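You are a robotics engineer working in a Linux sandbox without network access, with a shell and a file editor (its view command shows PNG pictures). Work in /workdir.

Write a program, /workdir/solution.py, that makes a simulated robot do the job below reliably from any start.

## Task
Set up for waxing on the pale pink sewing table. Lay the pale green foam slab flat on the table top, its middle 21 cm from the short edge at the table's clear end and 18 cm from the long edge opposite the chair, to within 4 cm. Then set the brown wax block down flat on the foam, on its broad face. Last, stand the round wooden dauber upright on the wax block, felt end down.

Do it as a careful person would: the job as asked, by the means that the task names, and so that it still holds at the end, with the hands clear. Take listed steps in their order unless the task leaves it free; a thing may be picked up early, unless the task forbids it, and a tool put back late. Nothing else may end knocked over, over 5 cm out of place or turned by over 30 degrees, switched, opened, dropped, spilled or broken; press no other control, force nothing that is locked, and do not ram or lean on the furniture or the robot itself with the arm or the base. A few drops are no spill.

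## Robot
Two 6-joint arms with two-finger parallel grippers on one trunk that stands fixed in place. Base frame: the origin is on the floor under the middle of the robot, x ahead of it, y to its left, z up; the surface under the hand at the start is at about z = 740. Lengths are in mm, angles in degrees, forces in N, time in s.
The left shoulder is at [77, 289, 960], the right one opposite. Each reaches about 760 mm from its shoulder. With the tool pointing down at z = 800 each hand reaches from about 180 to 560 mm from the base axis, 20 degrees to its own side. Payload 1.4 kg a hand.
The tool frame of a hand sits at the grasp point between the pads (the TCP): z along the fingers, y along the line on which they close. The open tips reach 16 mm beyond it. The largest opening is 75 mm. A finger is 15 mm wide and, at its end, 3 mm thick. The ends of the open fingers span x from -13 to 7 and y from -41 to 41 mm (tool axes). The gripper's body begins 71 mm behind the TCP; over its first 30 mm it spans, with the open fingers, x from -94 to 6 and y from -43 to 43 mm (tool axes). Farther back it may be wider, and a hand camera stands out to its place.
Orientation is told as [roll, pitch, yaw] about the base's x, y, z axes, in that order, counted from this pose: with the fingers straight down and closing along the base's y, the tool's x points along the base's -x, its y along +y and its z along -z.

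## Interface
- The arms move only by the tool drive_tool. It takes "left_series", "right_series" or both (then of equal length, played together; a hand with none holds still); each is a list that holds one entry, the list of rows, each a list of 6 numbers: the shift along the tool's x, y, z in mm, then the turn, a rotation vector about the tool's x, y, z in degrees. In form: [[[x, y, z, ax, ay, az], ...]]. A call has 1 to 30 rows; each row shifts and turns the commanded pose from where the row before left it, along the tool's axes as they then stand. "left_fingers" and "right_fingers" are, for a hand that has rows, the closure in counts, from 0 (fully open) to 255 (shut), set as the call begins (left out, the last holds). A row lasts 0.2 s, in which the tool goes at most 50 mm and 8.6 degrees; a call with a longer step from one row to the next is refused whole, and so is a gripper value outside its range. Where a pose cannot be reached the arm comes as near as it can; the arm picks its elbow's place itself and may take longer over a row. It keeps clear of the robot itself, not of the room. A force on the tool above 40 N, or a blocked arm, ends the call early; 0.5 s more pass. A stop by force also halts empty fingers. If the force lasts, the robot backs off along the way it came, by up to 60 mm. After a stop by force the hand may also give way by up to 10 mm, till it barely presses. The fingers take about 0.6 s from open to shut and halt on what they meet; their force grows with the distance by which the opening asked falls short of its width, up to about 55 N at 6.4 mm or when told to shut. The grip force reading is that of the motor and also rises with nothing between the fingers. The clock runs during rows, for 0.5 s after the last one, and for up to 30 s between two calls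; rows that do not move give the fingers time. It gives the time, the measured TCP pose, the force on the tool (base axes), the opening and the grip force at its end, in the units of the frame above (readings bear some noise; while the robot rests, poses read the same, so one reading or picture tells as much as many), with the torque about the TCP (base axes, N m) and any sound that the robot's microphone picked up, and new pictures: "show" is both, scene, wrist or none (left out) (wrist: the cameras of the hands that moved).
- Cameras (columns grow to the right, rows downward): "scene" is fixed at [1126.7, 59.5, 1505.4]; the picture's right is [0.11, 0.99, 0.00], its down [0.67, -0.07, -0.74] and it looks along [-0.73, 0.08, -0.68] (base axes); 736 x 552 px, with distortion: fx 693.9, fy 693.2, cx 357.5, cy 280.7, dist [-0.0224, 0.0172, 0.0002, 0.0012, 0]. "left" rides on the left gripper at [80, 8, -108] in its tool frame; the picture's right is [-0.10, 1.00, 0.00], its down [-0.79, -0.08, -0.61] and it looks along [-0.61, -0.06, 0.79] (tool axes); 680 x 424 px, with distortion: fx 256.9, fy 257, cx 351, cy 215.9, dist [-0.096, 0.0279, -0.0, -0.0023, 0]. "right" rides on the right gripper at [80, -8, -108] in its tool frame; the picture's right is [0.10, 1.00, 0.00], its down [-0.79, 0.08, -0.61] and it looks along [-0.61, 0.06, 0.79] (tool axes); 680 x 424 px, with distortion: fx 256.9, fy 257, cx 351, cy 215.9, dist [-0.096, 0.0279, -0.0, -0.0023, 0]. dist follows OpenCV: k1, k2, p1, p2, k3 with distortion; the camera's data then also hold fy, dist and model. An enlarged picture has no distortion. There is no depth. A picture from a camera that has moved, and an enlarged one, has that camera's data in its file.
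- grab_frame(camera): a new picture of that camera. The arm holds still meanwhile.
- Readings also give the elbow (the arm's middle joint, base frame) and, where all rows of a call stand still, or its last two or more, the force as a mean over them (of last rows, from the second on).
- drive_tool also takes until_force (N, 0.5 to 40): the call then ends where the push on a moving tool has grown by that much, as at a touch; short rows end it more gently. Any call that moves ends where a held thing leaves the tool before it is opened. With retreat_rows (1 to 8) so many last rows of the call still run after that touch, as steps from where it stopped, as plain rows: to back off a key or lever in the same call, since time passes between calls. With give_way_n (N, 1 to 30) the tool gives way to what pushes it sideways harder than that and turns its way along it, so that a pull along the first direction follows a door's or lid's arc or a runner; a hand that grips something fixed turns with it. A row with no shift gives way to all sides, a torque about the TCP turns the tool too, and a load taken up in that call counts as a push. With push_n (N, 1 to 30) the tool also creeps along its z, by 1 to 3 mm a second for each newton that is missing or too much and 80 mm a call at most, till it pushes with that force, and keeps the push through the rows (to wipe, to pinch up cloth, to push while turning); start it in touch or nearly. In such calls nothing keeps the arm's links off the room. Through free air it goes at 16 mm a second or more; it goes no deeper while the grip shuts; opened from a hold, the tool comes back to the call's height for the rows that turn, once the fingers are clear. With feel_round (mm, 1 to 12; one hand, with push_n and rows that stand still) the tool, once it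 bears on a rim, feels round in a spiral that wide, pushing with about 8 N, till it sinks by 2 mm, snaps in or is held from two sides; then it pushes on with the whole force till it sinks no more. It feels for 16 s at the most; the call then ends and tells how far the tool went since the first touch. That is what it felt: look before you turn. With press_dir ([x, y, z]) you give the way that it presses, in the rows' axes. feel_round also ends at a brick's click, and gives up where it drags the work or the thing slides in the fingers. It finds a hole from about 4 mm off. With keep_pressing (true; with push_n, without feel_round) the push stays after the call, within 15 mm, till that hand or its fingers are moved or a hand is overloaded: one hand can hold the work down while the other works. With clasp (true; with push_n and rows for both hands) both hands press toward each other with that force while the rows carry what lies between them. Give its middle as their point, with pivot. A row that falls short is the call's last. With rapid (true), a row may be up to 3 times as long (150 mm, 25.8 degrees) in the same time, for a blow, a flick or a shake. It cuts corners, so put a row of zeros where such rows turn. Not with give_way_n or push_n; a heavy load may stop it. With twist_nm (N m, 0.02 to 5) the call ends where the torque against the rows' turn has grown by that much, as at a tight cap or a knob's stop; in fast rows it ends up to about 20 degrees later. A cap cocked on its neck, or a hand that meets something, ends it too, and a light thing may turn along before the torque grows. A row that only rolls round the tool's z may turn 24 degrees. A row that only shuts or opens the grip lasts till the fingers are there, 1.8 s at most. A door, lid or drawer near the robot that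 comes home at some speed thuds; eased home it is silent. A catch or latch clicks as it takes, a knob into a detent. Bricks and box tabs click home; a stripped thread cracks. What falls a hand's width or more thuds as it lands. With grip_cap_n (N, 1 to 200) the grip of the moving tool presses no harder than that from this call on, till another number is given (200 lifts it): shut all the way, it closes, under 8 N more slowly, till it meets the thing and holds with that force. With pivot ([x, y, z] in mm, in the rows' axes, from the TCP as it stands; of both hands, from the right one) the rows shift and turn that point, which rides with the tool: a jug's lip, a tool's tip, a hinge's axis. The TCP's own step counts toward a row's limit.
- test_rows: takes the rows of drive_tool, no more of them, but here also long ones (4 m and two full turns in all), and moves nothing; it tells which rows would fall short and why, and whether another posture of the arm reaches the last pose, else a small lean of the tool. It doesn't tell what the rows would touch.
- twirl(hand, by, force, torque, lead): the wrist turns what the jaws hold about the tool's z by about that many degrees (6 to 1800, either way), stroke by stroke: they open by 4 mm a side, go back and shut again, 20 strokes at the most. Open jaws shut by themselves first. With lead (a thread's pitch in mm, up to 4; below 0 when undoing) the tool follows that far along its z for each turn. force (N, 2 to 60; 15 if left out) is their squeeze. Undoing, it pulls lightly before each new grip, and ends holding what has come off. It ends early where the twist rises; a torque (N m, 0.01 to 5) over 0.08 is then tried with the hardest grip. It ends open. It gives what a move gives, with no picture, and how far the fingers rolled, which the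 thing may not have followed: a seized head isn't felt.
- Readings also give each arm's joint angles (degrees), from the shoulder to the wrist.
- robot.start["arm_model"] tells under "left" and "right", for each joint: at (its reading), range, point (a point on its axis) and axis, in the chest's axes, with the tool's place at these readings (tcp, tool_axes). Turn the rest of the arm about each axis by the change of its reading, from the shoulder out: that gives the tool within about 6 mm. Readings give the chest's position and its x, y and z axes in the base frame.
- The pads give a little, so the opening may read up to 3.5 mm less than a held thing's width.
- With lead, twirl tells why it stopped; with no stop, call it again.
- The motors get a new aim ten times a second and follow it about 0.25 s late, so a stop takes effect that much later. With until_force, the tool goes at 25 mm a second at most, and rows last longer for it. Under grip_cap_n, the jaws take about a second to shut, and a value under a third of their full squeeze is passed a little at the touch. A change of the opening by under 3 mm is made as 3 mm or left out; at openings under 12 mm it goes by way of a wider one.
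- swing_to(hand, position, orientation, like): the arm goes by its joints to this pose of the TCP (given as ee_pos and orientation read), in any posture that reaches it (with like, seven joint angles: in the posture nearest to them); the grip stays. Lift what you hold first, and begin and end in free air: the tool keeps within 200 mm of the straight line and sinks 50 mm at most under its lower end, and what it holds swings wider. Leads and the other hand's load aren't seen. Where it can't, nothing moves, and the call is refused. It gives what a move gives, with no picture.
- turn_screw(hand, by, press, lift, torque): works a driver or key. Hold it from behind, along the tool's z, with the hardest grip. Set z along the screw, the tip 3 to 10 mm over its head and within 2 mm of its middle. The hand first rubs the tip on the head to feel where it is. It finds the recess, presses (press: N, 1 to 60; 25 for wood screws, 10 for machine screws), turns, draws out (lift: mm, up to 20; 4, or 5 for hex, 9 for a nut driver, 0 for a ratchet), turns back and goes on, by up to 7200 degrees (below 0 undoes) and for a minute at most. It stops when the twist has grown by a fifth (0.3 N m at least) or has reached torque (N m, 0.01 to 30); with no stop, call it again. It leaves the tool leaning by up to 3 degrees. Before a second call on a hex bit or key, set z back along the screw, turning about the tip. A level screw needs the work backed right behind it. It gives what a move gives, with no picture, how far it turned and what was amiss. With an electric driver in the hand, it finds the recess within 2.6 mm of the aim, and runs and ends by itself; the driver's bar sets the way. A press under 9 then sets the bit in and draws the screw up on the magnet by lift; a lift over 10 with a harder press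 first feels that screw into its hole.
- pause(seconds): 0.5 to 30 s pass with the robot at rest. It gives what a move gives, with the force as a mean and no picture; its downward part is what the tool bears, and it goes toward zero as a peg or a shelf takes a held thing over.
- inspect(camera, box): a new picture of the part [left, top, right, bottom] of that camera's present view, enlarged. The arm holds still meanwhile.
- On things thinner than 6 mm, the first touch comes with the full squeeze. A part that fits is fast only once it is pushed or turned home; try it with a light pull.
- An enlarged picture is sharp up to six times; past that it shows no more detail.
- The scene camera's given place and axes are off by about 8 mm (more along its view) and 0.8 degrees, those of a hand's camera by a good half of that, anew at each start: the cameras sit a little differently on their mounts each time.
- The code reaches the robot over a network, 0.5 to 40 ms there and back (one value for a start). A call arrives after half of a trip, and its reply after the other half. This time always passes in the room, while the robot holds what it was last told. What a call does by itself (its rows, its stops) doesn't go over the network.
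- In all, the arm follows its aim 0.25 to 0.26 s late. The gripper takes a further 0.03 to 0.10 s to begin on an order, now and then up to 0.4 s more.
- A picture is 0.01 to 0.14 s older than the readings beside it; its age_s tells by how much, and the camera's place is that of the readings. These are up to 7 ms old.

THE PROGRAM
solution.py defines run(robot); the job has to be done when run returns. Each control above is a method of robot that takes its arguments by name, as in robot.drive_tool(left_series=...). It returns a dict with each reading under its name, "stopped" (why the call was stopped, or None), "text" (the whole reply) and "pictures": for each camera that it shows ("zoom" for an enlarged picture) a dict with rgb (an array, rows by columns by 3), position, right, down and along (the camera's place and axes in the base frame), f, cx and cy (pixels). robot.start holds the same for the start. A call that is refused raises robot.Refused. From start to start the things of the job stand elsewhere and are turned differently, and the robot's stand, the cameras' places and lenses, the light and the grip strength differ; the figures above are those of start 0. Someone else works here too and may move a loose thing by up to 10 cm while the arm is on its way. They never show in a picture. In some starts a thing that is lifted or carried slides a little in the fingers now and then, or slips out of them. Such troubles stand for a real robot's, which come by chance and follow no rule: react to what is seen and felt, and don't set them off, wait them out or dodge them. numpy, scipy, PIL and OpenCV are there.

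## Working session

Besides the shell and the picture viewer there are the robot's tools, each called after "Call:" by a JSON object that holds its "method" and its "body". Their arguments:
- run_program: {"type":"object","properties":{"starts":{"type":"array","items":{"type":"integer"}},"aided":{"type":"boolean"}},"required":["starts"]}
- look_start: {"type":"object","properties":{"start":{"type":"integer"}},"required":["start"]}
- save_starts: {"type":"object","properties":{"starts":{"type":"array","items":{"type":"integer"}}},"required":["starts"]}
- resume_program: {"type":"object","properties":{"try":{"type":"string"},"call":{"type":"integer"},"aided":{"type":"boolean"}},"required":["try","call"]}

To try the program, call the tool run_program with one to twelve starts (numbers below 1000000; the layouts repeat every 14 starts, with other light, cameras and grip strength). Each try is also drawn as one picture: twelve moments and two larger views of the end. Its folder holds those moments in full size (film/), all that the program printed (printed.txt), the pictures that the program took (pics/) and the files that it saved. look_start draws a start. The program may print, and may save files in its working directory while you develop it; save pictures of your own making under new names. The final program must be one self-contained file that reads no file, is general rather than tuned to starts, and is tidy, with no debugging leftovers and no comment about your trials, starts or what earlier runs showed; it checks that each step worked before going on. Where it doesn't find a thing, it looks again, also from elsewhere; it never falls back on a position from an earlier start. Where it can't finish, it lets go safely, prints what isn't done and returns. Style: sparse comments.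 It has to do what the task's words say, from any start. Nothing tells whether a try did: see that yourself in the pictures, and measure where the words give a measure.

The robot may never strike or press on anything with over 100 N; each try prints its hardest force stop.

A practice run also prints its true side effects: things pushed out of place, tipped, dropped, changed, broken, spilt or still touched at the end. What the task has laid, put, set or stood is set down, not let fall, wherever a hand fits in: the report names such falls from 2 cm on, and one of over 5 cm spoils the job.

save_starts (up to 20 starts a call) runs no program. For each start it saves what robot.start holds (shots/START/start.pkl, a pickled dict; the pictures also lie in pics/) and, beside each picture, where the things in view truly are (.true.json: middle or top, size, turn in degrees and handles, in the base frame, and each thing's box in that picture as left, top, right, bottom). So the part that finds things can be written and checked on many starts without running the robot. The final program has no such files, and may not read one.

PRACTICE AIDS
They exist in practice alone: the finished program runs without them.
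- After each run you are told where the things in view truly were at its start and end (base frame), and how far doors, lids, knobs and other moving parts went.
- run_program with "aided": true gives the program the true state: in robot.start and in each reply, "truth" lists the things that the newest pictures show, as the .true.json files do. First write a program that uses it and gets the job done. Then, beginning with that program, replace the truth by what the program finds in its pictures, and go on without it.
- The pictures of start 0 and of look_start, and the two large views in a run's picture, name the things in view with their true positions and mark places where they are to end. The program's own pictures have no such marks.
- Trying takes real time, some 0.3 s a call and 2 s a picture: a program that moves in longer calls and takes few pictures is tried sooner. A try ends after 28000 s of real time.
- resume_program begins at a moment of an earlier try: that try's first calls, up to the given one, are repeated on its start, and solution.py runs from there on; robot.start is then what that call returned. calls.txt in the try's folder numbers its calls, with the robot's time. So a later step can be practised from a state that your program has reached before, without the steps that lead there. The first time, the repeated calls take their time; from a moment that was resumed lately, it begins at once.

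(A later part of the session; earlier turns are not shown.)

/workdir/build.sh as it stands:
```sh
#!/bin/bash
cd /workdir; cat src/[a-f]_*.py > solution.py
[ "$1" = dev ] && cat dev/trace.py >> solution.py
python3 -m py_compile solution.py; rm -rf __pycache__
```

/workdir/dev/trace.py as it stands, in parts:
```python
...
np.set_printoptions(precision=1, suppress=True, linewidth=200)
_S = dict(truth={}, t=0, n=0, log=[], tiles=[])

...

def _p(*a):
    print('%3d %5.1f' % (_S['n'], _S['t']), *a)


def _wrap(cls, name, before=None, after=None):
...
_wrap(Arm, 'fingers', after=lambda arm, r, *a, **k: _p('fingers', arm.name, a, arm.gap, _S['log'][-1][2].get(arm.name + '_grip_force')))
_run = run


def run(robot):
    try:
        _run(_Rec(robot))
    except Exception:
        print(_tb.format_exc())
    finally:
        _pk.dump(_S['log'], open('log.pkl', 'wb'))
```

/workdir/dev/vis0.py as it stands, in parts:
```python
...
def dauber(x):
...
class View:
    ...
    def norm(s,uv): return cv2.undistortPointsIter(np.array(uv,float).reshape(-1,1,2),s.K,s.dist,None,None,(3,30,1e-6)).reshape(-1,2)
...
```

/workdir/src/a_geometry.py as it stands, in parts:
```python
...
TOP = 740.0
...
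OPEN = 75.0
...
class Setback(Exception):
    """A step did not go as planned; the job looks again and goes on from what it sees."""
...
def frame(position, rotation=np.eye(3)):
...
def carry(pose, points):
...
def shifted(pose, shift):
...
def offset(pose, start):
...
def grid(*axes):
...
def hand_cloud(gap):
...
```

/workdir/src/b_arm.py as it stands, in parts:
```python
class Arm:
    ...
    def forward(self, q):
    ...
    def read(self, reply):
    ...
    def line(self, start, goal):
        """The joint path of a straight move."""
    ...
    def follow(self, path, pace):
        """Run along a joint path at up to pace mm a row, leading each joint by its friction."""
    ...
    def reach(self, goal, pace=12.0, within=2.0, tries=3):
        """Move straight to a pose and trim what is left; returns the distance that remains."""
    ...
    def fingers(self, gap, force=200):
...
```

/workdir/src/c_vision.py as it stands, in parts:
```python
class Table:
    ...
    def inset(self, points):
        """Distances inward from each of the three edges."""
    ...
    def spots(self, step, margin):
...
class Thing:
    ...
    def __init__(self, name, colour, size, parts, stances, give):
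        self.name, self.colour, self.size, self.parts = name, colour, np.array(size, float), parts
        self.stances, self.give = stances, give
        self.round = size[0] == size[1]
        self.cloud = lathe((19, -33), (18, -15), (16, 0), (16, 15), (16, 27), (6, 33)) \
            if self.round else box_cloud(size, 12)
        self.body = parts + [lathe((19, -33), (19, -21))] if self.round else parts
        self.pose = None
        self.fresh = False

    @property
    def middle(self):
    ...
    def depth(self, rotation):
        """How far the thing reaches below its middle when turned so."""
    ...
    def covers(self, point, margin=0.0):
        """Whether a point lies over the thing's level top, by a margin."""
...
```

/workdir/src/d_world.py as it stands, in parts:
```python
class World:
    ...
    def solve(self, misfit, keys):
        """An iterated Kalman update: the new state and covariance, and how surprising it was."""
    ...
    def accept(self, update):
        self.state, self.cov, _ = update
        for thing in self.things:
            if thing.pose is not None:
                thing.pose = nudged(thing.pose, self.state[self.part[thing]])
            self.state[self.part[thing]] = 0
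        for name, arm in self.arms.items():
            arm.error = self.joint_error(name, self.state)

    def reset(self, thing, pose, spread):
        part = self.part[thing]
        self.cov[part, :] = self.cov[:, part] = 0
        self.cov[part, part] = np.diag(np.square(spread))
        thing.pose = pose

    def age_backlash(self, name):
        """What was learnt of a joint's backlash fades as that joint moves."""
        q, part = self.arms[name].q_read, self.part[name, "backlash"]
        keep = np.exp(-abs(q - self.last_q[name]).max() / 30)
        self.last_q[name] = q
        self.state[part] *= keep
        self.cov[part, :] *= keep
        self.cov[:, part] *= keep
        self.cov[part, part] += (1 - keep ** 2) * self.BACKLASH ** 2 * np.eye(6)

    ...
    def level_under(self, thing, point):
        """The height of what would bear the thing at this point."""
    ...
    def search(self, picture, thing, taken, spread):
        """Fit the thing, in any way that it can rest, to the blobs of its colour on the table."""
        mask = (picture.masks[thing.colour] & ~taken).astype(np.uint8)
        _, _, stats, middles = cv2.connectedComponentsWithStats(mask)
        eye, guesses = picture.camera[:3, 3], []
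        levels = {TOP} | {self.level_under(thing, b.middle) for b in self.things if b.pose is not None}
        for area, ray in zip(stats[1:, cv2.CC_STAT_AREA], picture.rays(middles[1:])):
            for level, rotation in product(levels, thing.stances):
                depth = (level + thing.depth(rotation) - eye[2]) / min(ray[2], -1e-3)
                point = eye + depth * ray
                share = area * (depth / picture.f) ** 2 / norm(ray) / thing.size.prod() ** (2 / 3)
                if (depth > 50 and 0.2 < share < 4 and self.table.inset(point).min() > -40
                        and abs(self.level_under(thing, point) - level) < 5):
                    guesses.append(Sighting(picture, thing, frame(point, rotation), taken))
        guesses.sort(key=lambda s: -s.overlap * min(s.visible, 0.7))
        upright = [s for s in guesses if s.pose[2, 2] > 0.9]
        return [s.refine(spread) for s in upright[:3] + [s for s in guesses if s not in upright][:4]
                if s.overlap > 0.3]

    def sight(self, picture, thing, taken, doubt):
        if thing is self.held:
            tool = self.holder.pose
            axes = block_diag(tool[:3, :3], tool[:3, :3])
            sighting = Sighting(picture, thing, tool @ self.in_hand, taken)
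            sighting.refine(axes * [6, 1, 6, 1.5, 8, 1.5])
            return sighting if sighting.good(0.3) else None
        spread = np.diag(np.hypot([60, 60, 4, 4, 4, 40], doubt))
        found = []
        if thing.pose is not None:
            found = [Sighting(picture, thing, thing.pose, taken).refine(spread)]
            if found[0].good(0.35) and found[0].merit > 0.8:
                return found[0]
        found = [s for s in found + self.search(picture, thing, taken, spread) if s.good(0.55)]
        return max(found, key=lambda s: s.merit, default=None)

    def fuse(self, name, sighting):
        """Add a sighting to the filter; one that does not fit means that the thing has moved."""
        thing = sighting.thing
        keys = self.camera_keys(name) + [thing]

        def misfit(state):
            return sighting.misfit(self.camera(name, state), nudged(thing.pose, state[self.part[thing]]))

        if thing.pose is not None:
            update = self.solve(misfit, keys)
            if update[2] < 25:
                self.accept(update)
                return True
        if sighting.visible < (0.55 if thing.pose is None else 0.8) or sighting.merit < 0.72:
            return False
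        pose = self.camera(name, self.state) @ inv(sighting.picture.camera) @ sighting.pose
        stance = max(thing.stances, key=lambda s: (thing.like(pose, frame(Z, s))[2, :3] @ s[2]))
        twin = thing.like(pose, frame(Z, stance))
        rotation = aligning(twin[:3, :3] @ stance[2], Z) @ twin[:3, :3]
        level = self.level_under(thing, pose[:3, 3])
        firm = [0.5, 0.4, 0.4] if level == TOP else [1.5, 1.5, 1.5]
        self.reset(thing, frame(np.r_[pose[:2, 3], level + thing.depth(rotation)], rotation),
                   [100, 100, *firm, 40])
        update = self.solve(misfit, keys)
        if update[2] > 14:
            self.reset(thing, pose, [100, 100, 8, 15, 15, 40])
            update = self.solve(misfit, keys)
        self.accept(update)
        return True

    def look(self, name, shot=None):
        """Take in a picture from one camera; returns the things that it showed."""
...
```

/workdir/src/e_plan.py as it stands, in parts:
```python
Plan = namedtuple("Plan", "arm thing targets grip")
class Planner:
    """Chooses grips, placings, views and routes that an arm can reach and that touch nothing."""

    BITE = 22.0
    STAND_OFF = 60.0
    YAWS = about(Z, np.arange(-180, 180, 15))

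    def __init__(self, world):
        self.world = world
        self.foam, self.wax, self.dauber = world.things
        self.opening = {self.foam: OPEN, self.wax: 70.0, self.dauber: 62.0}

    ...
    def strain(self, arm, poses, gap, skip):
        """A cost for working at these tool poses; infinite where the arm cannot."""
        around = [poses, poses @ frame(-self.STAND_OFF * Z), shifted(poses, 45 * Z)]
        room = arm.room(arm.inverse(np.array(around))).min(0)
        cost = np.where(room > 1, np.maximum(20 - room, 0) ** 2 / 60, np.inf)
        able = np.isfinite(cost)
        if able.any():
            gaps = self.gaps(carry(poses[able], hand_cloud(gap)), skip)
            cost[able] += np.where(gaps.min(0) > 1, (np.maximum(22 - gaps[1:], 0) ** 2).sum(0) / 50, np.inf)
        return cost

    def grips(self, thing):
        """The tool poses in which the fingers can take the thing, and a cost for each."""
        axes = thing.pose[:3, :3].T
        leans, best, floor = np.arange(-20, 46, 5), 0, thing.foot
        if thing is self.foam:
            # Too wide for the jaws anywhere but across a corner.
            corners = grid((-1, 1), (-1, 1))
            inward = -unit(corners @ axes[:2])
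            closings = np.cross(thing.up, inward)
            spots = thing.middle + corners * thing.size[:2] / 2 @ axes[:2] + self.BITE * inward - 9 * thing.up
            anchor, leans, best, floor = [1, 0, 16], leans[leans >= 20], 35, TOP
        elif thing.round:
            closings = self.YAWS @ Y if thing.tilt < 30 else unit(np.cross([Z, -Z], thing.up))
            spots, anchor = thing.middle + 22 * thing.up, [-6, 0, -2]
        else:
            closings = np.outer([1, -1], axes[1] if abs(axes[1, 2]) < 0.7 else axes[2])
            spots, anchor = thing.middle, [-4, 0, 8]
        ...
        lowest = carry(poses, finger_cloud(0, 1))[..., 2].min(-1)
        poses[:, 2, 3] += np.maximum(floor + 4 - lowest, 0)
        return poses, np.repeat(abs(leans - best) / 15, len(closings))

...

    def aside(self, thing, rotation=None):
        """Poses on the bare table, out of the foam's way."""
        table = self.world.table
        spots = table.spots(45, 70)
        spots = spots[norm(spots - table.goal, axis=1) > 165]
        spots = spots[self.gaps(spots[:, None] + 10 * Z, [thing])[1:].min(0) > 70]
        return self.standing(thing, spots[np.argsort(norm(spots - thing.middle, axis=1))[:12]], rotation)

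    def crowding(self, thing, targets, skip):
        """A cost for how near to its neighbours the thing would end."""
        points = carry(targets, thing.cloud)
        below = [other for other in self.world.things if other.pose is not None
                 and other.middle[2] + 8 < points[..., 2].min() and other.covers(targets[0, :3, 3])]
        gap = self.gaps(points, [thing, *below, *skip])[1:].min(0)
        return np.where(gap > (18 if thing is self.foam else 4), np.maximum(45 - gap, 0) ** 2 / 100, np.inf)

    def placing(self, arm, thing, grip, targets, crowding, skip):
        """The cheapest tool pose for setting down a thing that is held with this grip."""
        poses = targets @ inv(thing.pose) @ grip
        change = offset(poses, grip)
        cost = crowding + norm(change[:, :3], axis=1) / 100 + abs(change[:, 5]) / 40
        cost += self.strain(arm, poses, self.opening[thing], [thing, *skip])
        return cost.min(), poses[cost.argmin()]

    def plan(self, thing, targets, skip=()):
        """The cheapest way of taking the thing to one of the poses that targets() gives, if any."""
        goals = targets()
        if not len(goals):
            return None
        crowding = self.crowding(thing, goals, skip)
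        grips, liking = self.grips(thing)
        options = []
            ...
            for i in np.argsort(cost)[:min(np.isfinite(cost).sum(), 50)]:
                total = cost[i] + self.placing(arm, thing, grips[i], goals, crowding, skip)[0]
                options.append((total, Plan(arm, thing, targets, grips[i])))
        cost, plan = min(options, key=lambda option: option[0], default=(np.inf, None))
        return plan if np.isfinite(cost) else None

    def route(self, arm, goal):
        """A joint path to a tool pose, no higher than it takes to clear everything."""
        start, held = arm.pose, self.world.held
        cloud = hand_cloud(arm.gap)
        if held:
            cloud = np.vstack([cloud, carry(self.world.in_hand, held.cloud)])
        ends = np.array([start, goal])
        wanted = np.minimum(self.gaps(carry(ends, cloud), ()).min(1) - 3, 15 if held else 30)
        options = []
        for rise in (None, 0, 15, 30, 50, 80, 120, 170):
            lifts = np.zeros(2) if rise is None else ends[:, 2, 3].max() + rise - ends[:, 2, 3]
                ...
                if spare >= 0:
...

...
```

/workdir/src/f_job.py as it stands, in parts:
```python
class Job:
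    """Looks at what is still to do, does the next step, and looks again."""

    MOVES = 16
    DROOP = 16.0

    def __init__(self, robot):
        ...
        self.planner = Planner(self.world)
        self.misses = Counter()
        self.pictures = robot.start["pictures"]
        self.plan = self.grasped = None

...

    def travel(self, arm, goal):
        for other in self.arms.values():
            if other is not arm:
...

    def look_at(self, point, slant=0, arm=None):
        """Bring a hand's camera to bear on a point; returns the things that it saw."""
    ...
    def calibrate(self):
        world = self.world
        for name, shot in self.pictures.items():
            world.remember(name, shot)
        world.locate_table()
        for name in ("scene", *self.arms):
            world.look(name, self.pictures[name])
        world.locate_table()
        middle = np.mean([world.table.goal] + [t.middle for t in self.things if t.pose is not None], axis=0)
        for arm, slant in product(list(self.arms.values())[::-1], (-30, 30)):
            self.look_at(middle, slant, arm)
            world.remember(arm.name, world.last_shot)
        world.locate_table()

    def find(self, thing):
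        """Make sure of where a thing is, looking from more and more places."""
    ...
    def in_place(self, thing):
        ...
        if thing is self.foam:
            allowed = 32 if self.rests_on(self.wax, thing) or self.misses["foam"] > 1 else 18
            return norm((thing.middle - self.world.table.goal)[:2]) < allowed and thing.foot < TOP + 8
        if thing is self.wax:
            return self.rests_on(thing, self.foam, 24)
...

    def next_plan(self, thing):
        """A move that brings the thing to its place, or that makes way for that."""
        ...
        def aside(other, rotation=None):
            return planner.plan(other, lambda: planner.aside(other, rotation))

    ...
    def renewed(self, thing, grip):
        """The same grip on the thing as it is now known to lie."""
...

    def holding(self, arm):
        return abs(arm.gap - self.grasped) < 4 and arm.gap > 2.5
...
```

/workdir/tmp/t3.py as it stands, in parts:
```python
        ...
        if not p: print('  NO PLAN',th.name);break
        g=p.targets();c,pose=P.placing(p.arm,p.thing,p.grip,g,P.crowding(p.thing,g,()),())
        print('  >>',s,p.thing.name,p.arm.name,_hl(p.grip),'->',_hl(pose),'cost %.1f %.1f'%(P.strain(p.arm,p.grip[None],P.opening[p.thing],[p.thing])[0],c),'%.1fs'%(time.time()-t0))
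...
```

View /workdir/tmp/b.png

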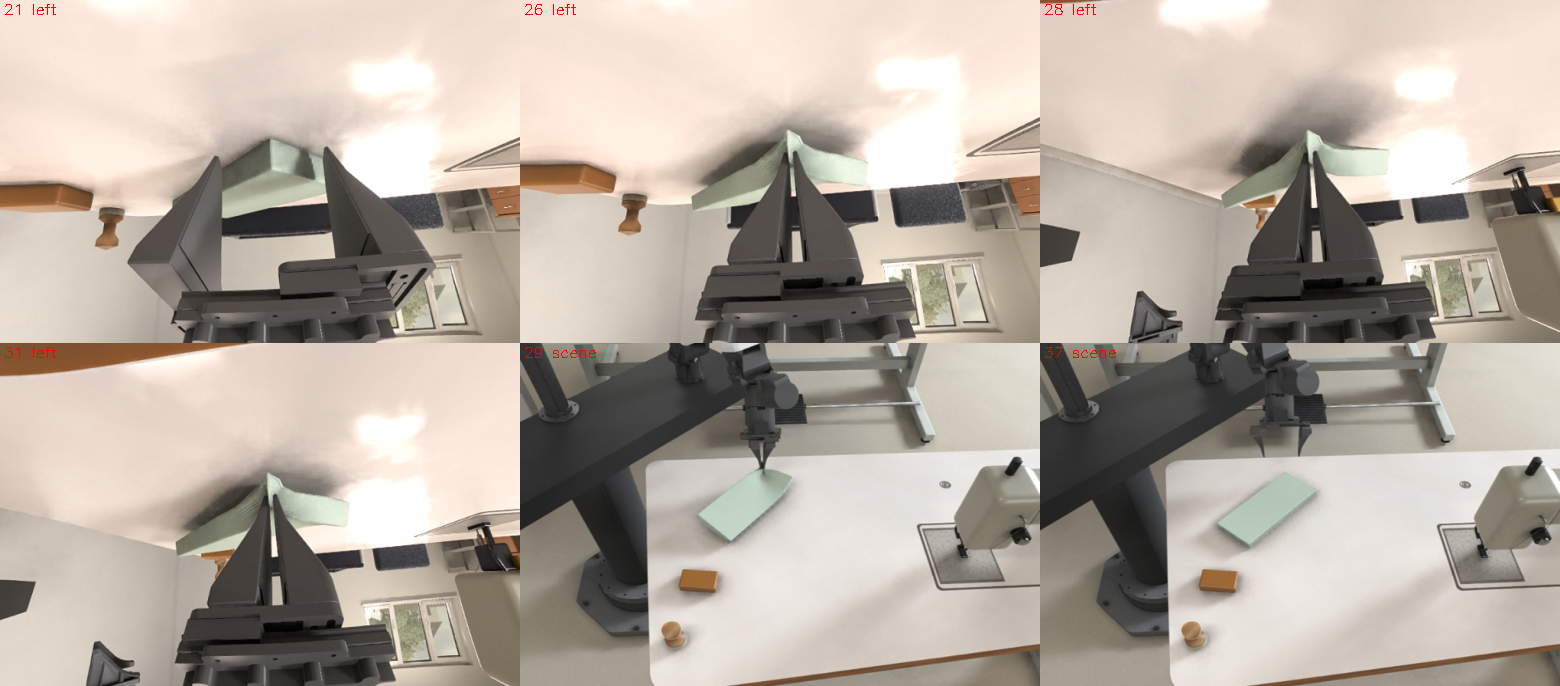

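View /workdir/tmp/a.png

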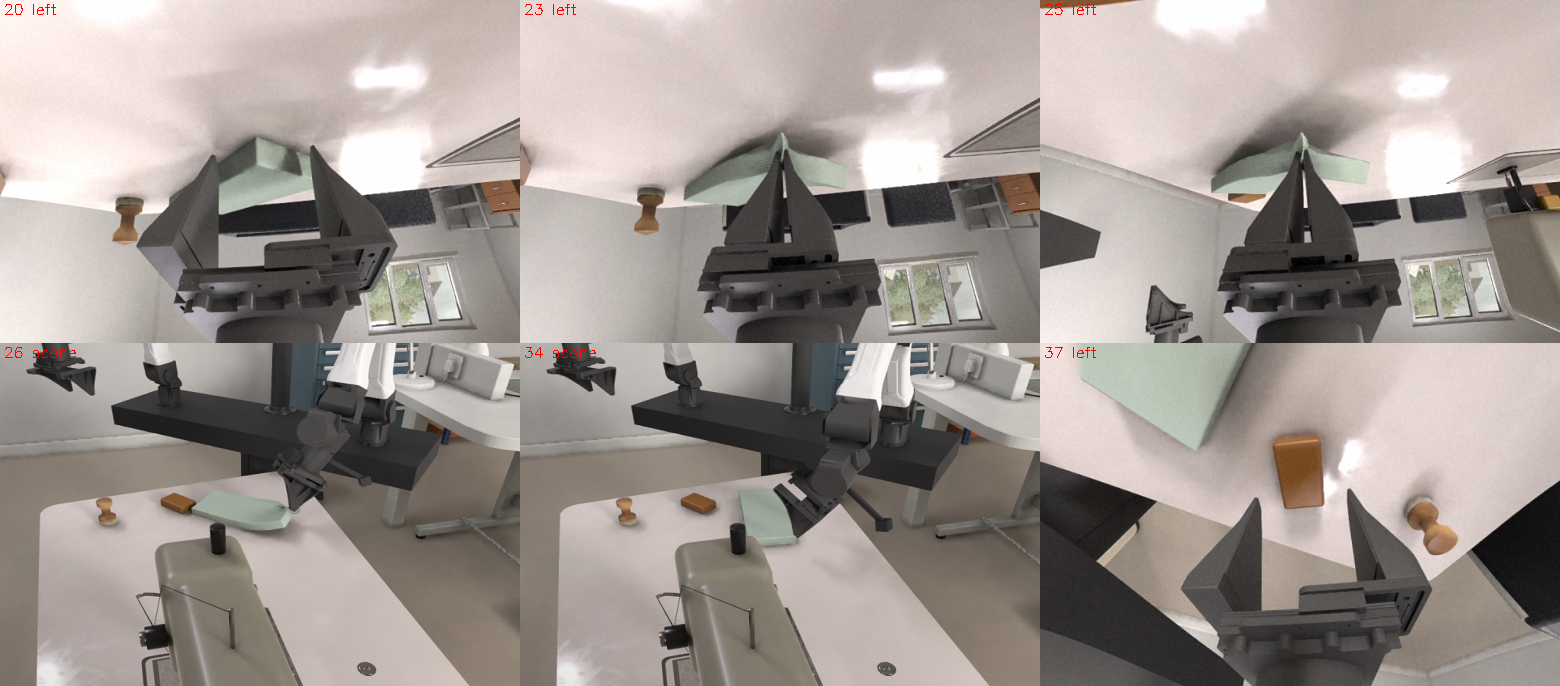

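```bash
cd /workdir; python3 - <<'E'
def sub(p,*pairs):
    s=open(p).read()
    for a,b in zip(pairs[::2],pairs[1::2]):
        assert s.count(a)==1,(p,a,s.count(a))
        s=s.replace(a,b)
    open(p,'w').write(s)
sub('src/c_vision.py',"        self.fresh = False\n","        self.fresh = False\n        self.settled = False\n")
sub('src/d_world.py',
"""                if (depth > 50 and 0.2 < share < 4 and self.table.inset(point).min() > -40
                        and abs(self.level_under(thing, point) - level) < 5):
""","""                inset = self.table.inset(point)
                near = thing.pose is None or norm(point - thing.middle) < 180
                if (near and ray[2] < -0.2 and 0.2 < share < 4 and inset.min() > -40 and inset[1] < 620
                        and abs(self.level_under(thing, point) - level) < 5):
""",
"""        if thing.pose is not None:
            update = self.solve(misfit, keys)
            if update[2] < 25:
                self.accept(update)
                return True
        if sighting.visible < (0.55 if thing.pose is None else 0.8) or sighting.merit < 0.72:
            return False
""","""        if thing.settled:
            update = self.solve(misfit, keys)
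            if update[2] < 25:
                self.accept(update)
                return True
        if sighting.visible < (0.8 if thing.settled else 0.55) or sighting.merit < 0.72:
            return False
""",
"[0.5, 0.4, 0.4] if level == TOP else [1.5, 1.5, 1.5]","[0.5, 0.4, 0.4] if level == TOP else [1.0, 0.7, 0.7]",
"        thing.pose = pose\n","        thing.pose, thing.settled = pose, True\n",
"""    def age_backlash(""","""    def take(self, thing, arm, in_hand):
        self.held, self.holder, self.in_hand = thing, arm, in_hand

    def release(self):
        \"\"\"The held thing is expected on whatever lies under it.\"\"\"
        thing, pose = self.held, self.holder.pose @ self.in_hand
        pose[2, 3] = self.level_under(thing, pose[:3, 3]) + thing.depth(pose[:3, :3])
        thing.pose, thing.settled = pose, False
        self.held = self.holder = None

    def forget(self, thing):
        thing.pose, thing.settled = None, False

    def age_backlash(""",
"        if thing is self.held:\n            tool","        if thing is self.held:\n            if thing.colour == \"green\":\n                return None\n            tool",
)
sub('src/e_plan.py',
"BITE = 22.0","BITE = 25.0",
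"""            gaps = self.gaps(carry(poses[able], hand_cloud(gap)), skip)
            cost[able] += np.where(gaps.min(0) > 1, (np.maximum(22 - gaps[1:], 0) ** 2).sum(0) / 50, np.inf)
""","""            height, *gaps = self.gaps(carry(poses[able], hand_cloud(gap)), skip)
            tightness = (np.maximum(22 - np.array(gaps), 0) ** 2).sum(0) / 50
            cost[able] += np.where((height > -3) & (np.min(gaps, axis=0) > 1), tightness, np.inf)
""",
"np.arange(-20, 46, 5), 0, thing.foot","np.arange(-20, 46, 5), 0, thing.foot + 5",
"leans[leans >= 20], 35, TOP","leans[leans >= 20], 35, TOP + 4",
"np.maximum(floor + 4 - lowest, 0)","np.maximum(floor - lowest, 0)",
"""    def crowding(self, thing, targets, skip):
        \"\"\"A cost for how near to its neighbours the thing would end.\"\"\"
        points = carry(targets, thing.cloud)
        below = [other for other in self.world.things if other.pose is not None
                 and other.middle[2] + 8 < points[..., 2].min() and other.covers(targets[0, :3, 3])]
        gap = self.gaps(points, [thing, *below, *skip])[1:].min(0)
        return np.where(gap > (18 if thing is self.foam else 4), np.maximum(45 - gap, 0) ** 2 / 100, np.inf)

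    def placing(self, arm, thing, grip, targets, crowding, skip):
        \"\"\"The cheapest tool pose for setting down a thing that is held with this grip.\"\"\"
        poses = targets @ inv(thing.pose) @ grip
        change = offset(poses, grip)
        cost = crowding + norm(change[:, :3], axis=1) / 100 + abs(change[:, 5]) / 40
        cost += self.strain(arm, poses, self.opening[thing], [thing, *skip])
        return cost.min(), poses[cost.argmin()]
""","""    def placer(self, thing, targets, skip=()):
        \"\"\"A function that gives the cheapest tool pose, and its cost, for setting the thing down.\"\"\"
        points = carry(targets, thing.cloud)
        level = points[..., 2].min(initial=np.inf)
        skip = [thing, *skip, *(other for other in self.world.things if other.pose is not None
                                and carry(other.pose, other.cloud)[:, 2].max() < level + 6)]
        gap = self.gaps(points, skip)[1:].min(0)
        roomy = gap > (18 if thing is self.foam else 4)
        targets, crowding = targets[roomy], np.maximum(45 - gap[roomy], 0) ** 2 / 100

        def placing(arm, grip):
            if not len(targets):
                return np.inf, None
            poses = targets @ inv(thing.pose) @ grip
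            change = offset(poses, grip)
            cost = crowding + norm(change[:, :3], axis=1) / 100 + abs(change[:, 5]) / 40
            cost += self.strain(arm, poses, self.opening[thing], skip)
            return cost.min(), poses[cost.argmin()]

        return placing
""",
"""        goals = targets()
        if not len(goals):
            return None
        crowding = self.crowding(thing, goals, skip)
""","""        placing = self.placer(thing, targets(), skip)
""",
"""                total = cost[i] + self.placing(arm, thing, grips[i], goals, crowding, skip)[0]
                options.append((total, Plan(arm, thing, targets, grips[i])))
""","""                options.append((cost[i] + placing(arm, grips[i])[0], Plan(arm, thing, targets, grips[i])))
""",
"""        if held:
            cloud = np.vstack([cloud, carry(self.world.in_hand, held.cloud)])
""","""        if held:
            load = carry(self.world.in_hand, held.cloud)
            if held is self.foam:
                load -= np.outer(12 + 0.15 * norm(load, axis=1), start[2, :3])
            cloud = np.vstack([cloud, load])
""",
"15 if held else 30)","15 if held in (self.wax, self.dauber) else 28)",
"""        spots = spots[norm(spots - table.goal, axis=1) > 165]
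""","""        spots = spots[(norm(spots - table.goal, axis=1) > 165) & (norm(spots - thing.middle, axis=1) > least)]
""",
"def aside(self, thing, rotation=None):","def aside(self, thing, rotation=None, least=0.0):",
)
s=open('src/f_job.py').read()
a=s.index("    def holding(self, arm):")
s=s[:a]+'''    def look(self, arm):
        return self.world.look(arm.name) | self.world.look("scene")

    def holding(self):
        gap = self.world.holder.gap
        return gap > max(1.2, self.grasped - 6)

    def pick(self, plan):
        arm, thing, _, grip = plan
        world, planner = self.world, self.planner
        if abs(arm.gap - planner.opening[thing]) > 3:
            arm.fingers(planner.opening[thing])
        for distance in (planner.STAND_OFF, 25):
            self.go(arm, grip @ frame(-distance * Z))
            if thing not in self.look(arm):
                thing.fresh = False
                raise Setback(f"the {thing.name} is not where it was")
            grip = self.renewed(thing, grip)
        arm.reach(grip, pace=7)
        world.look(arm.name)
        grip = self.renewed(thing, grip)
        if norm(offset(grip, arm.pose)[:3]) > 3.5 and arm.reach(grip, pace=5) > 7:
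            raise Setback(f"the hand does not get to the {thing.name}")
        before = arm.pose
        arm.fingers(0, 200 if thing is self.foam else 25)
        least, most = {self.foam: (1.5, 25), self.wax: (17, 50), self.dauber: (25, 39)}[thing]
        if not least < arm.gap < most:
            raise Setback(f"the fingers missed the {thing.name}")
        in_hand = inv(before) @ thing.pose
        if thing is not self.foam:
            in_hand[1, 3] = 0
        world.take(thing, arm, in_hand)
        self.plan, self.grasped, self.snags = plan, arm.gap, 0
        self.lifts[thing] += 1

    def release_pose(self):
        arm, thing, targets, _ = self.plan
        if not self.holding():
            raise Setback(f"the {thing.name} has slipped out")
        thing.pose = arm.pose @ self.world.in_hand
        cost, pose = self.planner.placer(thing, targets())(arm, arm.pose)
        if not np.isfinite(cost):
            raise Setback(f"there is no room for the {thing.name}")
        return pose

    def place(self):
        arm = self.world.holder
        if not self.snags:
            arm.reach(shifted(arm.pose, 20 * Z), pace=7, tries=1)
            self.world.look(arm.name)
        for height in (35, 12):
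            self.go(arm, shifted(self.release_pose(), height * Z))
            self.look(arm)
        pose = self.release_pose()
        if norm(offset(pose, arm.pose)[:2]) > 8:
            raise Setback("the place has shifted")
        if arm.reach(shifted(pose, -2 * Z), pace=4, within=3, tries=2) > 12:
            raise Setback("something is in the way below")
        self.let_go(arm)

    def let_go(self, arm):
        """Open the fingers, draw them back along their length and see what is left."""
        world = self.world
        opening = self.planner.opening.get(world.held, OPEN)
        if world.held:
            world.release()
        for thing in self.things:
            thing.fresh = False
        arm.fingers(opening)
        arm.follow(arm.line(arm.pose, arm.pose @ frame(-self.planner.STAND_OFF * Z)), 10)
        world.look(arm.name)

    def put_down(self):
        """Lower the held thing onto whatever is under it."""
        world = self.world
        arm, thing = world.holder, world.held
        thing.pose = arm.pose @ world.in_hand
        try:
            arm.reach(shifted(arm.pose, (world.level_under(thing, thing.middle) - thing.foot) * Z), 4, tries=1)
        finally:
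            self.let_go(arm)

    def recover(self):
        world = self.world
        if world.held and self.holding():
            self.snags += 1
            if self.snags == 3:
                self.plan = self.plan._replace(targets=lambda: self.planner.aside(world.held))
            elif self.snags > 4:
                self.put_down()
        elif world.held:
            self.let_go(world.holder)
        else:
            for arm in self.arms.values():
                if self.planner.gaps(carry(arm.pose, hand_cloud(arm.gap)), ()).min() < 12:
                    self.let_go(arm)

    def undone(self):
        """The first thing that is not seen to be in its place."""
        self.world.look("scene")
        return next((t for t in self.things if not (self.find(t) and self.in_place(t))), None)

    def step(self):
        """Do the next move; returns False when there is nothing more that can be done."""
        if not self.world.held:
            thing = self.undone()
            if thing is None:
                for thing in self.things:
                    thing.fresh = False
                self.look_at(self.dauber.middle, 30)
                thing = self.undone()
            plan = self.next_plan(thing) if thing and thing.pose is not None else None
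            if plan is None:
                return False
            self.pick(plan)
        self.place()
        return True

    def attempt(self, action):
        try:
            return action()
        except (Setback, self.world.robot.Refused) as setback:
            print("Setback:", setback)
            return None

    def run(self):
        self.attempt(self.calibrate)
        for _ in range(self.STEPS):
            more = self.attempt(self.step)
            if more is None:
                self.attempt(self.recover)
            elif not more:
                break
        if self.world.held:
            self.attempt(self.put_down)
        undone = [thing.name for thing in self.things if not (thing.fresh and self.in_place(thing))]
        print("Not in place: " + ", ".join(undone) if undone else "Done.")


def run(robot):
    Job(robot).run()
'''
open('src/f_job.py','w').write(s)
sub('src/f_job.py',
"    MOVES = 16\n    DROOP = 16.0\n","    STEPS = 30\n",
"self.misses = Counter()","self.lifts = Counter()",
"self.plan = self.grasped = None","self.plan = None\n        self.grasped = self.snags = 0",
'self.misses["foam"] > 1','self.lifts[thing] > 1',
"""            return norm((thing.middle - self.world.table.goal)[:2]) < allowed and thing.foot < TOP + 8
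""","""            miss = thing.middle - self.world.table.goal
            return norm(miss[:2]) < allowed and miss[2] < 17 and thing.tilt < 5
""",
"""    def travel(self, arm, goal):
        for other""","""    def go(self, arm, goal):
        if (abs(offset(goal, arm.pose)) < [45, 45, 45, 8, 8, 8]).all() and self.planner.clear(arm, goal):
            arm.reach(goal, pace=9, within=3.5)
        else:
            self.travel(arm, goal)

    def travel(self, arm, goal):
        for other""",
"""        table = self.world.table
        near = [] if thing.pose is None else [(thing.middle, slant) for slant in (0, 45, -45)]
        sweep = [(carry(table.pose, spot)[0], 0) for spot in grid((140, 420), (-130, -320, -490), [0])]
        for point, slant in near + sweep:
            self.look_at(point, slant)
            if not thing.fresh:
                self.world.look("scene")
            if thing.fresh:
                return True
        return False
""","""        world = self.world
        if thing.pose is not None:
            for slant in (0, 45, -45):
                if thing in self.look_at(thing.middle, slant) or thing in world.look("scene"):
                    return True
            world.forget(thing)
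        for slant, spot in product((0, 50), grid((140, 420), (-130, -320, -490), [0])):
            if thing in world.look("scene") or thing in self.look_at(carry(world.table.pose, spot)[0], slant):
                return True
        return False
""",
"planner.aside(other, rotation))","planner.aside(other, rotation, 60))",
)
sub('src/e_plan.py',
'''    def route(self, arm, goal):
        """A joint path to a tool pose, no higher than it takes to clear everything."""
        start, held = arm.pose, self.world.held
        cloud = hand_cloud(arm.gap)
        if held:
            load = carry(self.world.in_hand, held.cloud)
            if held is self.foam:
                load -= np.outer(12 + 0.15 * norm(load, axis=1), start[2, :3])
            cloud = np.vstack([cloud, load])
''','''    def bulk(self, arm):
        """The hand and its load, in the tool's frame. The foam hangs down from its pinched corner."""
        world = self.world
        if arm is not world.holder:
            return hand_cloud(arm.gap)
        load = carry(world.in_hand, world.held.cloud)
        if world.held is self.foam:
            load -= np.outer(12 + 0.15 * norm(load, axis=1), arm.pose[2, :3])
        return np.vstack([hand_cloud(arm.gap), load])

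    def clear(self, arm, goal):
        """Whether a straight move comes no nearer to anything than its ends do."""
        gaps = self.gaps(carry(arm.forward(arm.line(arm.pose, goal)), self.bulk(arm)), ())
        return (gaps.min(1) > np.minimum(gaps[:, [0, -1]].min(1) - 4, 6)).all()

    def route(self, arm, goal):
        """A joint path to a tool pose, no higher than it takes to clear everything."""
        start, held, cloud = arm.pose, self.world.held, self.bulk(arm)
''')
sub('dev/trace.py',"_run = run\n","""_wrap(World, 'take', after=lambda w, r, t, a, ih: _S['ev'].append((_S['n'], 'take', t.name, a.name, ih.copy())))
_wrap(World, 'release', after=lambda w, r: _S['ev'].append((_S['n'], 'release')))
_wrap(World, 'forget', after=lambda w, r, t: (_S['ev'].append((_S['n'], 'forget', t.name)), _p('FORGET', t.name)))
_run = run
""","tiles=[])","ev=[])","        _pk.dump(_S['log'], open('log.pkl', 'wb'))","        _pk.dump(_S['log'], open('log.pkl', 'wb'))\n        _pk.dump(_S['ev'], open('ev.pkl', 'wb'))",
"""def _p(*a):
    print('%3d %5.1f' % (_S['n'], _S['t']), *a)""","""_OUT = []
_print = print


def print(*a):
    _OUT.append(' '.join(map(str, a)))
    if not str(a[0])[:4].strip().isdigit():
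        _print(_S['n'], *a)


def _p(*a):
    print('%3d %5.1f' % (_S['n'], _S['t']), *a)""","        _pk.dump(_S['ev']","        open('trace.txt', 'w').write('\\n'.join(_OUT) + '\\n')\n        _pk.dump(_S['ev']")
E
./build.sh dev; sed -i 's/c,pose=P.placing(p.arm,p.thing,p.grip,g,P.crowding(p.thing,g,()),())/c,pose=P.placer(p.thing,g)(p.arm,p.grip)/' tmp/t3.py; cd tmp; python3 t3.py 4 5 10; df -h /workdir | tail -1; du -sh ../runs/008*
```

```text
0   >> 4 foam slab left [607. 166. 761.] h-44 l35 -> [429. 247. 761.] h-89 l35 cost 0.0 3.1 0.0s
0   >> 4 wax block left [416.   1. 761.] h-98 l-0 -> [385. 156. 783.] h-98 l-0 cost 0.0 1.6 0.1s
0   >> 4 dauber right [547. -91. 791.] h75 l25 -> [384. 148. 835.] h75 l25 cost 0.0 2.9 0.1s
0   >> 5 wax block left [493.  82. 761.] h-7 l5 -> [518. 253. 761.] h-7 l5 cost 0.0 1.7 0.3s
0   >> 5 foam slab left [641. 127. 761.] h-44 l35 -> [357. 199. 761.] h-29 l35 cost 2.0 3.3 0.0s
0   >> 5 wax block left [518. 253. 761.] h-7 l-0 -> [412. 114. 783.] h-7 l-0 cost 0.2 1.8 0.0s
0   >> 5 dauber right [ 592. -156.  791.] h30 l25 -> [412. 111. 835.] h30 l25 cost 0.0 3.2 0.1s
0   >> 10 foam slab left [640. 131. 761.] h-44 l35 -> [486. 194. 760.] h-104 l35 cost 0.0 4.3 0.0s
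0   >> 10 wax block left [418. -26. 761.] h-79 l5 -> [419. 118. 783.] h-79 l5 cost 0.0 1.5 0.1s
0   >> 10 dauber right [ 533. -191.  795.] h-90 l-15 -> [419. 119. 839.] h-75 l-15 cost 0.0 8.8 0.0s
/dev/vda        252G  2.0G   80G   3% /
59M	../runs/008_start1
73M	../runs/008_start4
```

Call:
{"method": "run_program", "body": {"starts": [0,2,3,4,5,6,7,8,9,10,11,12], "aided": true}}

```text
start 0: the program ran to its end; ended at 130 s after 160 calls; force stops 0; side effects: none; picture: runs/009_start0/film.png
truly, at the start (base frame, mm): foam block middle [673.0, -43.0, 751.0]; second sewing table top top [523.0, 226.0, 740.0], turned -135.0 degrees; leather wax block middle [313.0, -39.0, 751.0], turned -144.0 degrees; felt dauber middle [545.0, -159.0, 773.0], turned 63.0 degrees
truly, at the end (base frame, mm): foam block middle [460.0, 82.0, 751.0]; second sewing table top top [523.0, 226.0, 740.0], turned -135.0 degrees; leather wax block middle [313.0, -39.0, 751.0], turned -144.0 degrees; felt dauber middle [545.0, -159.0, 773.0], turned 63.0 degrees
 than a row can; nothing moved
65 Setback: row 1 steps farther than a row can; nothing moved
66 Setback: row 1 steps farther than a row can; nothing moved
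67 Setback: row 1 steps farther than a row can; nothing moved
68 Setback: row 1 steps farther than a row can; nothing moved
69 Setback: row 1 steps farther than a row can; nothing moved
70 Setback: row 1 steps farther than a row can; nothing moved
71 Setback: row 1 steps farther than a row can; nothing moved
72 Setback: row 1 steps farther than a row can; nothing moved
73 Setback: row 1 steps farther than a row can; nothing moved
74 Setback: row 1 steps farther than a row can; nothing moved
75 Setback: row 1 steps farther than a row can; nothing moved
76 Setback: row 1 steps farther than a row can; nothing moved
77 Setback: row 1 steps farther than a row can; nothing moved
78 Setback: row 1 steps farther than a row can; nothing moved
79 Setback: row 1 steps farther than a row can; nothing moved
80 Setback: row 1 steps farther than a row can; nothing moved
81 Setback: row 1 steps farther than a row can; nothing moved
82 Setback: row 1 steps farther than a row can; nothing moved
83 Setback: row 1 steps farther than a row can; nothing moved
84 Setback: row 1 steps farther than a row can; nothing moved
85 Setback: row 1 steps farther than a row can; nothing moved
86 Setback: row 1 steps farther than a row can; nothing moved
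87 Setback: row 1 steps farther than a row can; nothing moved
88 Setback: row 1 steps farther than a row can; nothing moved
89 Setback: row 1 steps farther than a row can; nothing moved
90 Setback: row 1 steps farther than a row can; nothing moved
91 Setback: row 1 steps farther than a row can; nothing moved
92 Setback: row 1 steps farther than a row can; nothing moved
93 Setback: row 1 steps farther than a row can; nothing moved
94 Setback: row 1 steps farther than a row can; nothing moved
95 Setback: row 1 steps farther than a row can; nothing moved
96 Setback: row 1 steps farther than a row can; nothing moved
97 Setback: row 1 steps farther than a row can; nothing moved
98 Setback: row 1 steps farther than a row can; nothing moved
99 Setback: row 1 steps farther than a row can; nothing moved
100 Setback: row 1 steps farther than a row can; nothing moved
101 Setback: row 1 steps farther than a row can; nothing moved
102 Setback: row 1 steps farther than a row can; nothing moved
103 Setback: row 1 steps farther than a row can; nothing moved
103 Not in place: foam slab, wax block, dauber

start 2: the program ran to its end; ended at 167 s after 118 calls; force stops 0; side effects: none; picture: runs/009_start2/film.png
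truly, at the start (base frame, mm): foam block middle [673.0, -43.0, 751.0]; second sewing table top top [523.0, 226.0, 740.0], turned -135.0 degrees; leather wax block middle [463.0, -194.0, 751.0], turned 91.0 degrees; felt dauber middle [598.0, -264.0, 773.0], turned -159.0 degrees
truly, at the end (base frame, mm): foam block middle [429.0, 36.0, 751.0]; second sewing table top top [523.0, 226.0, 740.0], turned -135.0 degrees; leather wax block middle [428.0, 33.0, 772.0], turned 90.0 degrees; felt dauber middle [430.0, 35.0, 816.0], turned -158.0 degrees
90 Setback: the dauber has been moved
118 Done.

start 3: the program ran to its end; ended at 133 s after 88 calls; force stops 0; side effects: none; picture: runs/009_start3/film.png
truly, at the start (base frame, mm): foam block middle [673.0, -43.0, 751.0]; second sewing table top top [523.0, 226.0, 740.0], turned -135.0 degrees; leather wax block middle [454.0, -201.0, 751.0], turned -110.0 degrees; felt dauber middle [576.0, -264.0, 773.0], turned -134.0 degrees
truly, at the end (base frame, mm): foam block middle [426.0, 42.0, 751.0]; second sewing table top top [523.0, 226.0, 740.0], turned -135.0 degrees; leather wax block middle [426.0, 41.0, 772.0], turned -110.0 degrees; felt dauber middle [428.0, 43.0, 816.0], turned -134.0 degrees
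88 Done.

start 4: the program ran to its end; ended at 135 s after 88 calls; force stops 0; side effects: none; picture: runs/009_start4/film.png
truly, at the start (base frame, mm): foam block middle [638.0, 63.0, 751.0]; second sewing table top top [488.0, 332.0, 740.0], turned -135.0 degrees; leather wax block middle [414.0, -6.0, 751.0], turned -98.0 degrees; felt dauber middle [545.0, -90.0, 773.0], turned 149.0 degrees
truly, at the end (base frame, mm): foam block middle [382.0, 146.0, 751.0]; second sewing table top top [488.0, 332.0, 740.0], turned -135.0 degrees; leather wax block middle [383.0, 147.0, 772.0], turned -98.0 degrees; felt dauber middle [384.0, 149.0, 816.0], turned 149.0 degrees
88 Done.

start 5: the program ran to its end; ended at 176 s after 132 calls; force stops 0; side effects: none; picture: runs/009_start5/film.png
truly, at the start (base frame, mm): foam block middle [673.0, 28.0, 751.0]; second sewing table top top [523.0, 297.0, 740.0], turned -135.0 degrees; leather wax block middle [496.0, 81.0, 751.0], turned -7.0 degrees; felt dauber middle [590.0, -155.0, 773.0], turned -84.0 degrees
truly, at the end (base frame, mm): foam block middle [433.0, 109.0, 751.0]; second sewing table top top [523.0, 297.0, 740.0], turned -135.0 degrees; leather wax block middle [433.0, 109.0, 772.0], turned -6.0 degrees; felt dauber middle [435.0, 112.0, 816.0], turned -82.0 degrees
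31 Setback: the place has shifted
38 Setback: the place has shifted
44 Setback: the place has shifted
132 Done.

start 6: the program ran to its end; ended at 168 s after 118 calls; force stops 0; side effects: none; picture: runs/009_start6/film.png
truly, at the start (base frame, mm): foam block middle [673.0, 28.0, 751.0]; second sewing table top top [523.0, 297.0, 740.0], turned -135.0 degrees; leather wax block middle [479.0, -114.0, 751.0], turned 134.0 degrees; felt dauber middle [637.0, -156.0, 773.0], turned 75.0 degrees
truly, at the end (base frame, mm): foam block middle [415.0, 105.0, 751.0]; second sewing table top top [523.0, 297.0, 740.0], turned -135.0 degrees; leather wax block middle [414.0, 103.0, 772.0], turned 118.0 degrees; felt dauber middle [414.0, 103.0, 816.0], turned 76.0 degrees
118 Done.

start 7: the program ran to its end; ended at 131 s after 86 calls; force stops 0; side effects: none; picture: runs/009_start7/film.png
truly, at the start (base frame, mm): foam block middle [638.0, -8.0, 751.0]; second sewing table top top [488.0, 262.0, 740.0], turned -135.0 degrees; leather wax block middle [404.0, -165.0, 751.0], turned -58.0 degrees; felt dauber middle [591.0, -168.0, 773.0], turned 54.0 degrees
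truly, at the end (base frame, mm): foam block middle [398.0, 71.0, 751.0]; second sewing table top top [488.0, 262.0, 740.0], turned -135.0 degrees; leather wax block middle [398.0, 70.0, 772.0], turned -59.0 degrees; felt dauber middle [398.0, 71.0, 816.0], turned 55.0 degrees
86 Done.

start 8: the program ran to its end; ended at 144 s after 99 calls; force stops 0; side effects: none; picture: runs/009_start8/film.png
truly, at the start (base frame, mm): foam block middle [638.0, 63.0, 751.0]; second sewing table top top [488.0, 332.0, 740.0], turned -135.0 degrees; leather wax block middle [462.0, -32.0, 751.0], turned 133.0 degrees; felt dauber middle [583.0, -171.0, 773.0], turned 148.0 degrees
truly, at the end (base frame, mm): foam block middle [378.0, 144.0, 751.0]; second sewing table top top [488.0, 332.0, 740.0], turned -135.0 degrees; leather wax block middle [378.0, 143.0, 772.0], turned 136.0 degrees; felt dauber middle [378.0, 146.0, 816.0], turned 151.0 degrees
38 Setback: the wax block has been moved
99 Not in place: dauber

start 9: the program ran to its end; ended at 298 s after 220 calls; force stops 0; side effects: wax dauber tipped; wax dauber was dropped, not set down; picture: runs/009_start9/film.png
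truly, at the start (base frame, mm): foam block middle [638.0, -8.0, 751.0]; second sewing table top top [488.0, 262.0, 740.0], turned -135.0 degrees; leather wax block middle [431.0, -145.0, 751.0], turned -7.0 degrees; felt dauber middle [564.0, -201.0, 773.0], turned 107.0 degrees
truly, at the end (base frame, mm): foam block middle [385.0, 67.0, 751.0]; second sewing table top top [488.0, 262.0, 740.0], turned -135.0 degrees; leather wax block middle [390.0, 67.0, 772.0], turned -6.0 degrees; felt dauber middle [418.0, 136.0, 778.0], turned -174.0 degrees
23 Setback: the fingers missed the foam slab
103 Setback: the dauber has been moved
220 Not in place: dauber

start 10: the program ran to its end; ended at 287 s after 209 calls; force stops 0; side effects: none; picture: runs/009_start10/film.png
truly, at the start (base frame, mm): foam block middle [673.0, 28.0, 751.0]; second sewing table top top [523.0, 297.0, 740.0], turned -135.0 degrees; leather wax block middle [414.0, -31.0, 751.0], turned 100.0 degrees; felt dauber middle [525.0, -200.0, 773.0], turned -77.0 degrees
truly, at the end (base frame, mm): foam block middle [440.0, 104.0, 751.0]; second sewing table top top [523.0, 297.0, 740.0], turned -135.0 degrees; leather wax block middle [439.0, 103.0, 772.0], turned 98.0 degrees; felt dauber middle [438.0, 104.0, 816.0], turned -78.0 degrees
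51    STOP stopped in row 8 (left hand): the held thing left the tool; the commanded pose is now the measured one
51 Setback: stopped in row 8 (left hand): the held thing left the tool; the commanded pose is now the measured one
108 Setback: the place has shifted
116 Setback: the place has shifted
123 Setback: the place has shifted
209 Not in place: dauber

start 11: the program ran to its end; ended at 227 s after 153 calls; force stops 0; side effects: none; picture: runs/009_start11/film.png
truly, at the start (base frame, mm): foam block middle [638.0, -8.0, 751.0]; second sewing table top top [488.0, 262.0, 740.0], turned -135.0 degrees; leather wax block middle [482.0, -82.0, 751.0], turned 59.0 degrees; felt dauber middle [520.0, -242.0, 773.0], turned -67.0 degrees
truly, at the end (base frame, mm): foam block middle [391.0, 77.0, 751.0]; second sewing table top top [488.0, 262.0, 740.0], turned -135.0 degrees; leather wax block middle [393.0, 75.0, 772.0], turned 58.0 degrees; felt dauber middle [393.0, 77.0, 816.0], turned -88.0 degrees
65 Setback: the dauber has been moved
79    STOP stopped in row 5 (right hand): the held thing left the tool; the commanded pose is now the measured one
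79 Setback: stopped in row 5 (right hand): the held thing left the tool; the commanded pose is now the measured one
153 Done.

start 12: the program ran to its end; ended at 225 s after 146 calls; force stops 0; side effects: none; picture: runs/009_start12/film.png
truly, at the start (base frame, mm): foam block middle [638.0, -8.0, 751.0]; second sewing table top top [488.0, 262.0, 740.0], turned -135.0 degrees; leather wax block middle [452.0, -64.0, 751.0], turned -123.0 degrees; felt dauber middle [430.0, -171.0, 773.0], turned 12.0 degrees
truly, at the end (base frame, mm): foam block middle [381.0, 81.0, 751.0]; second sewing table top top [488.0, 262.0, 740.0], turned -135.0 degrees; leather wax block middle [383.0, 85.0, 772.0], turned -122.0 degrees
146 Not in place: dauber
```

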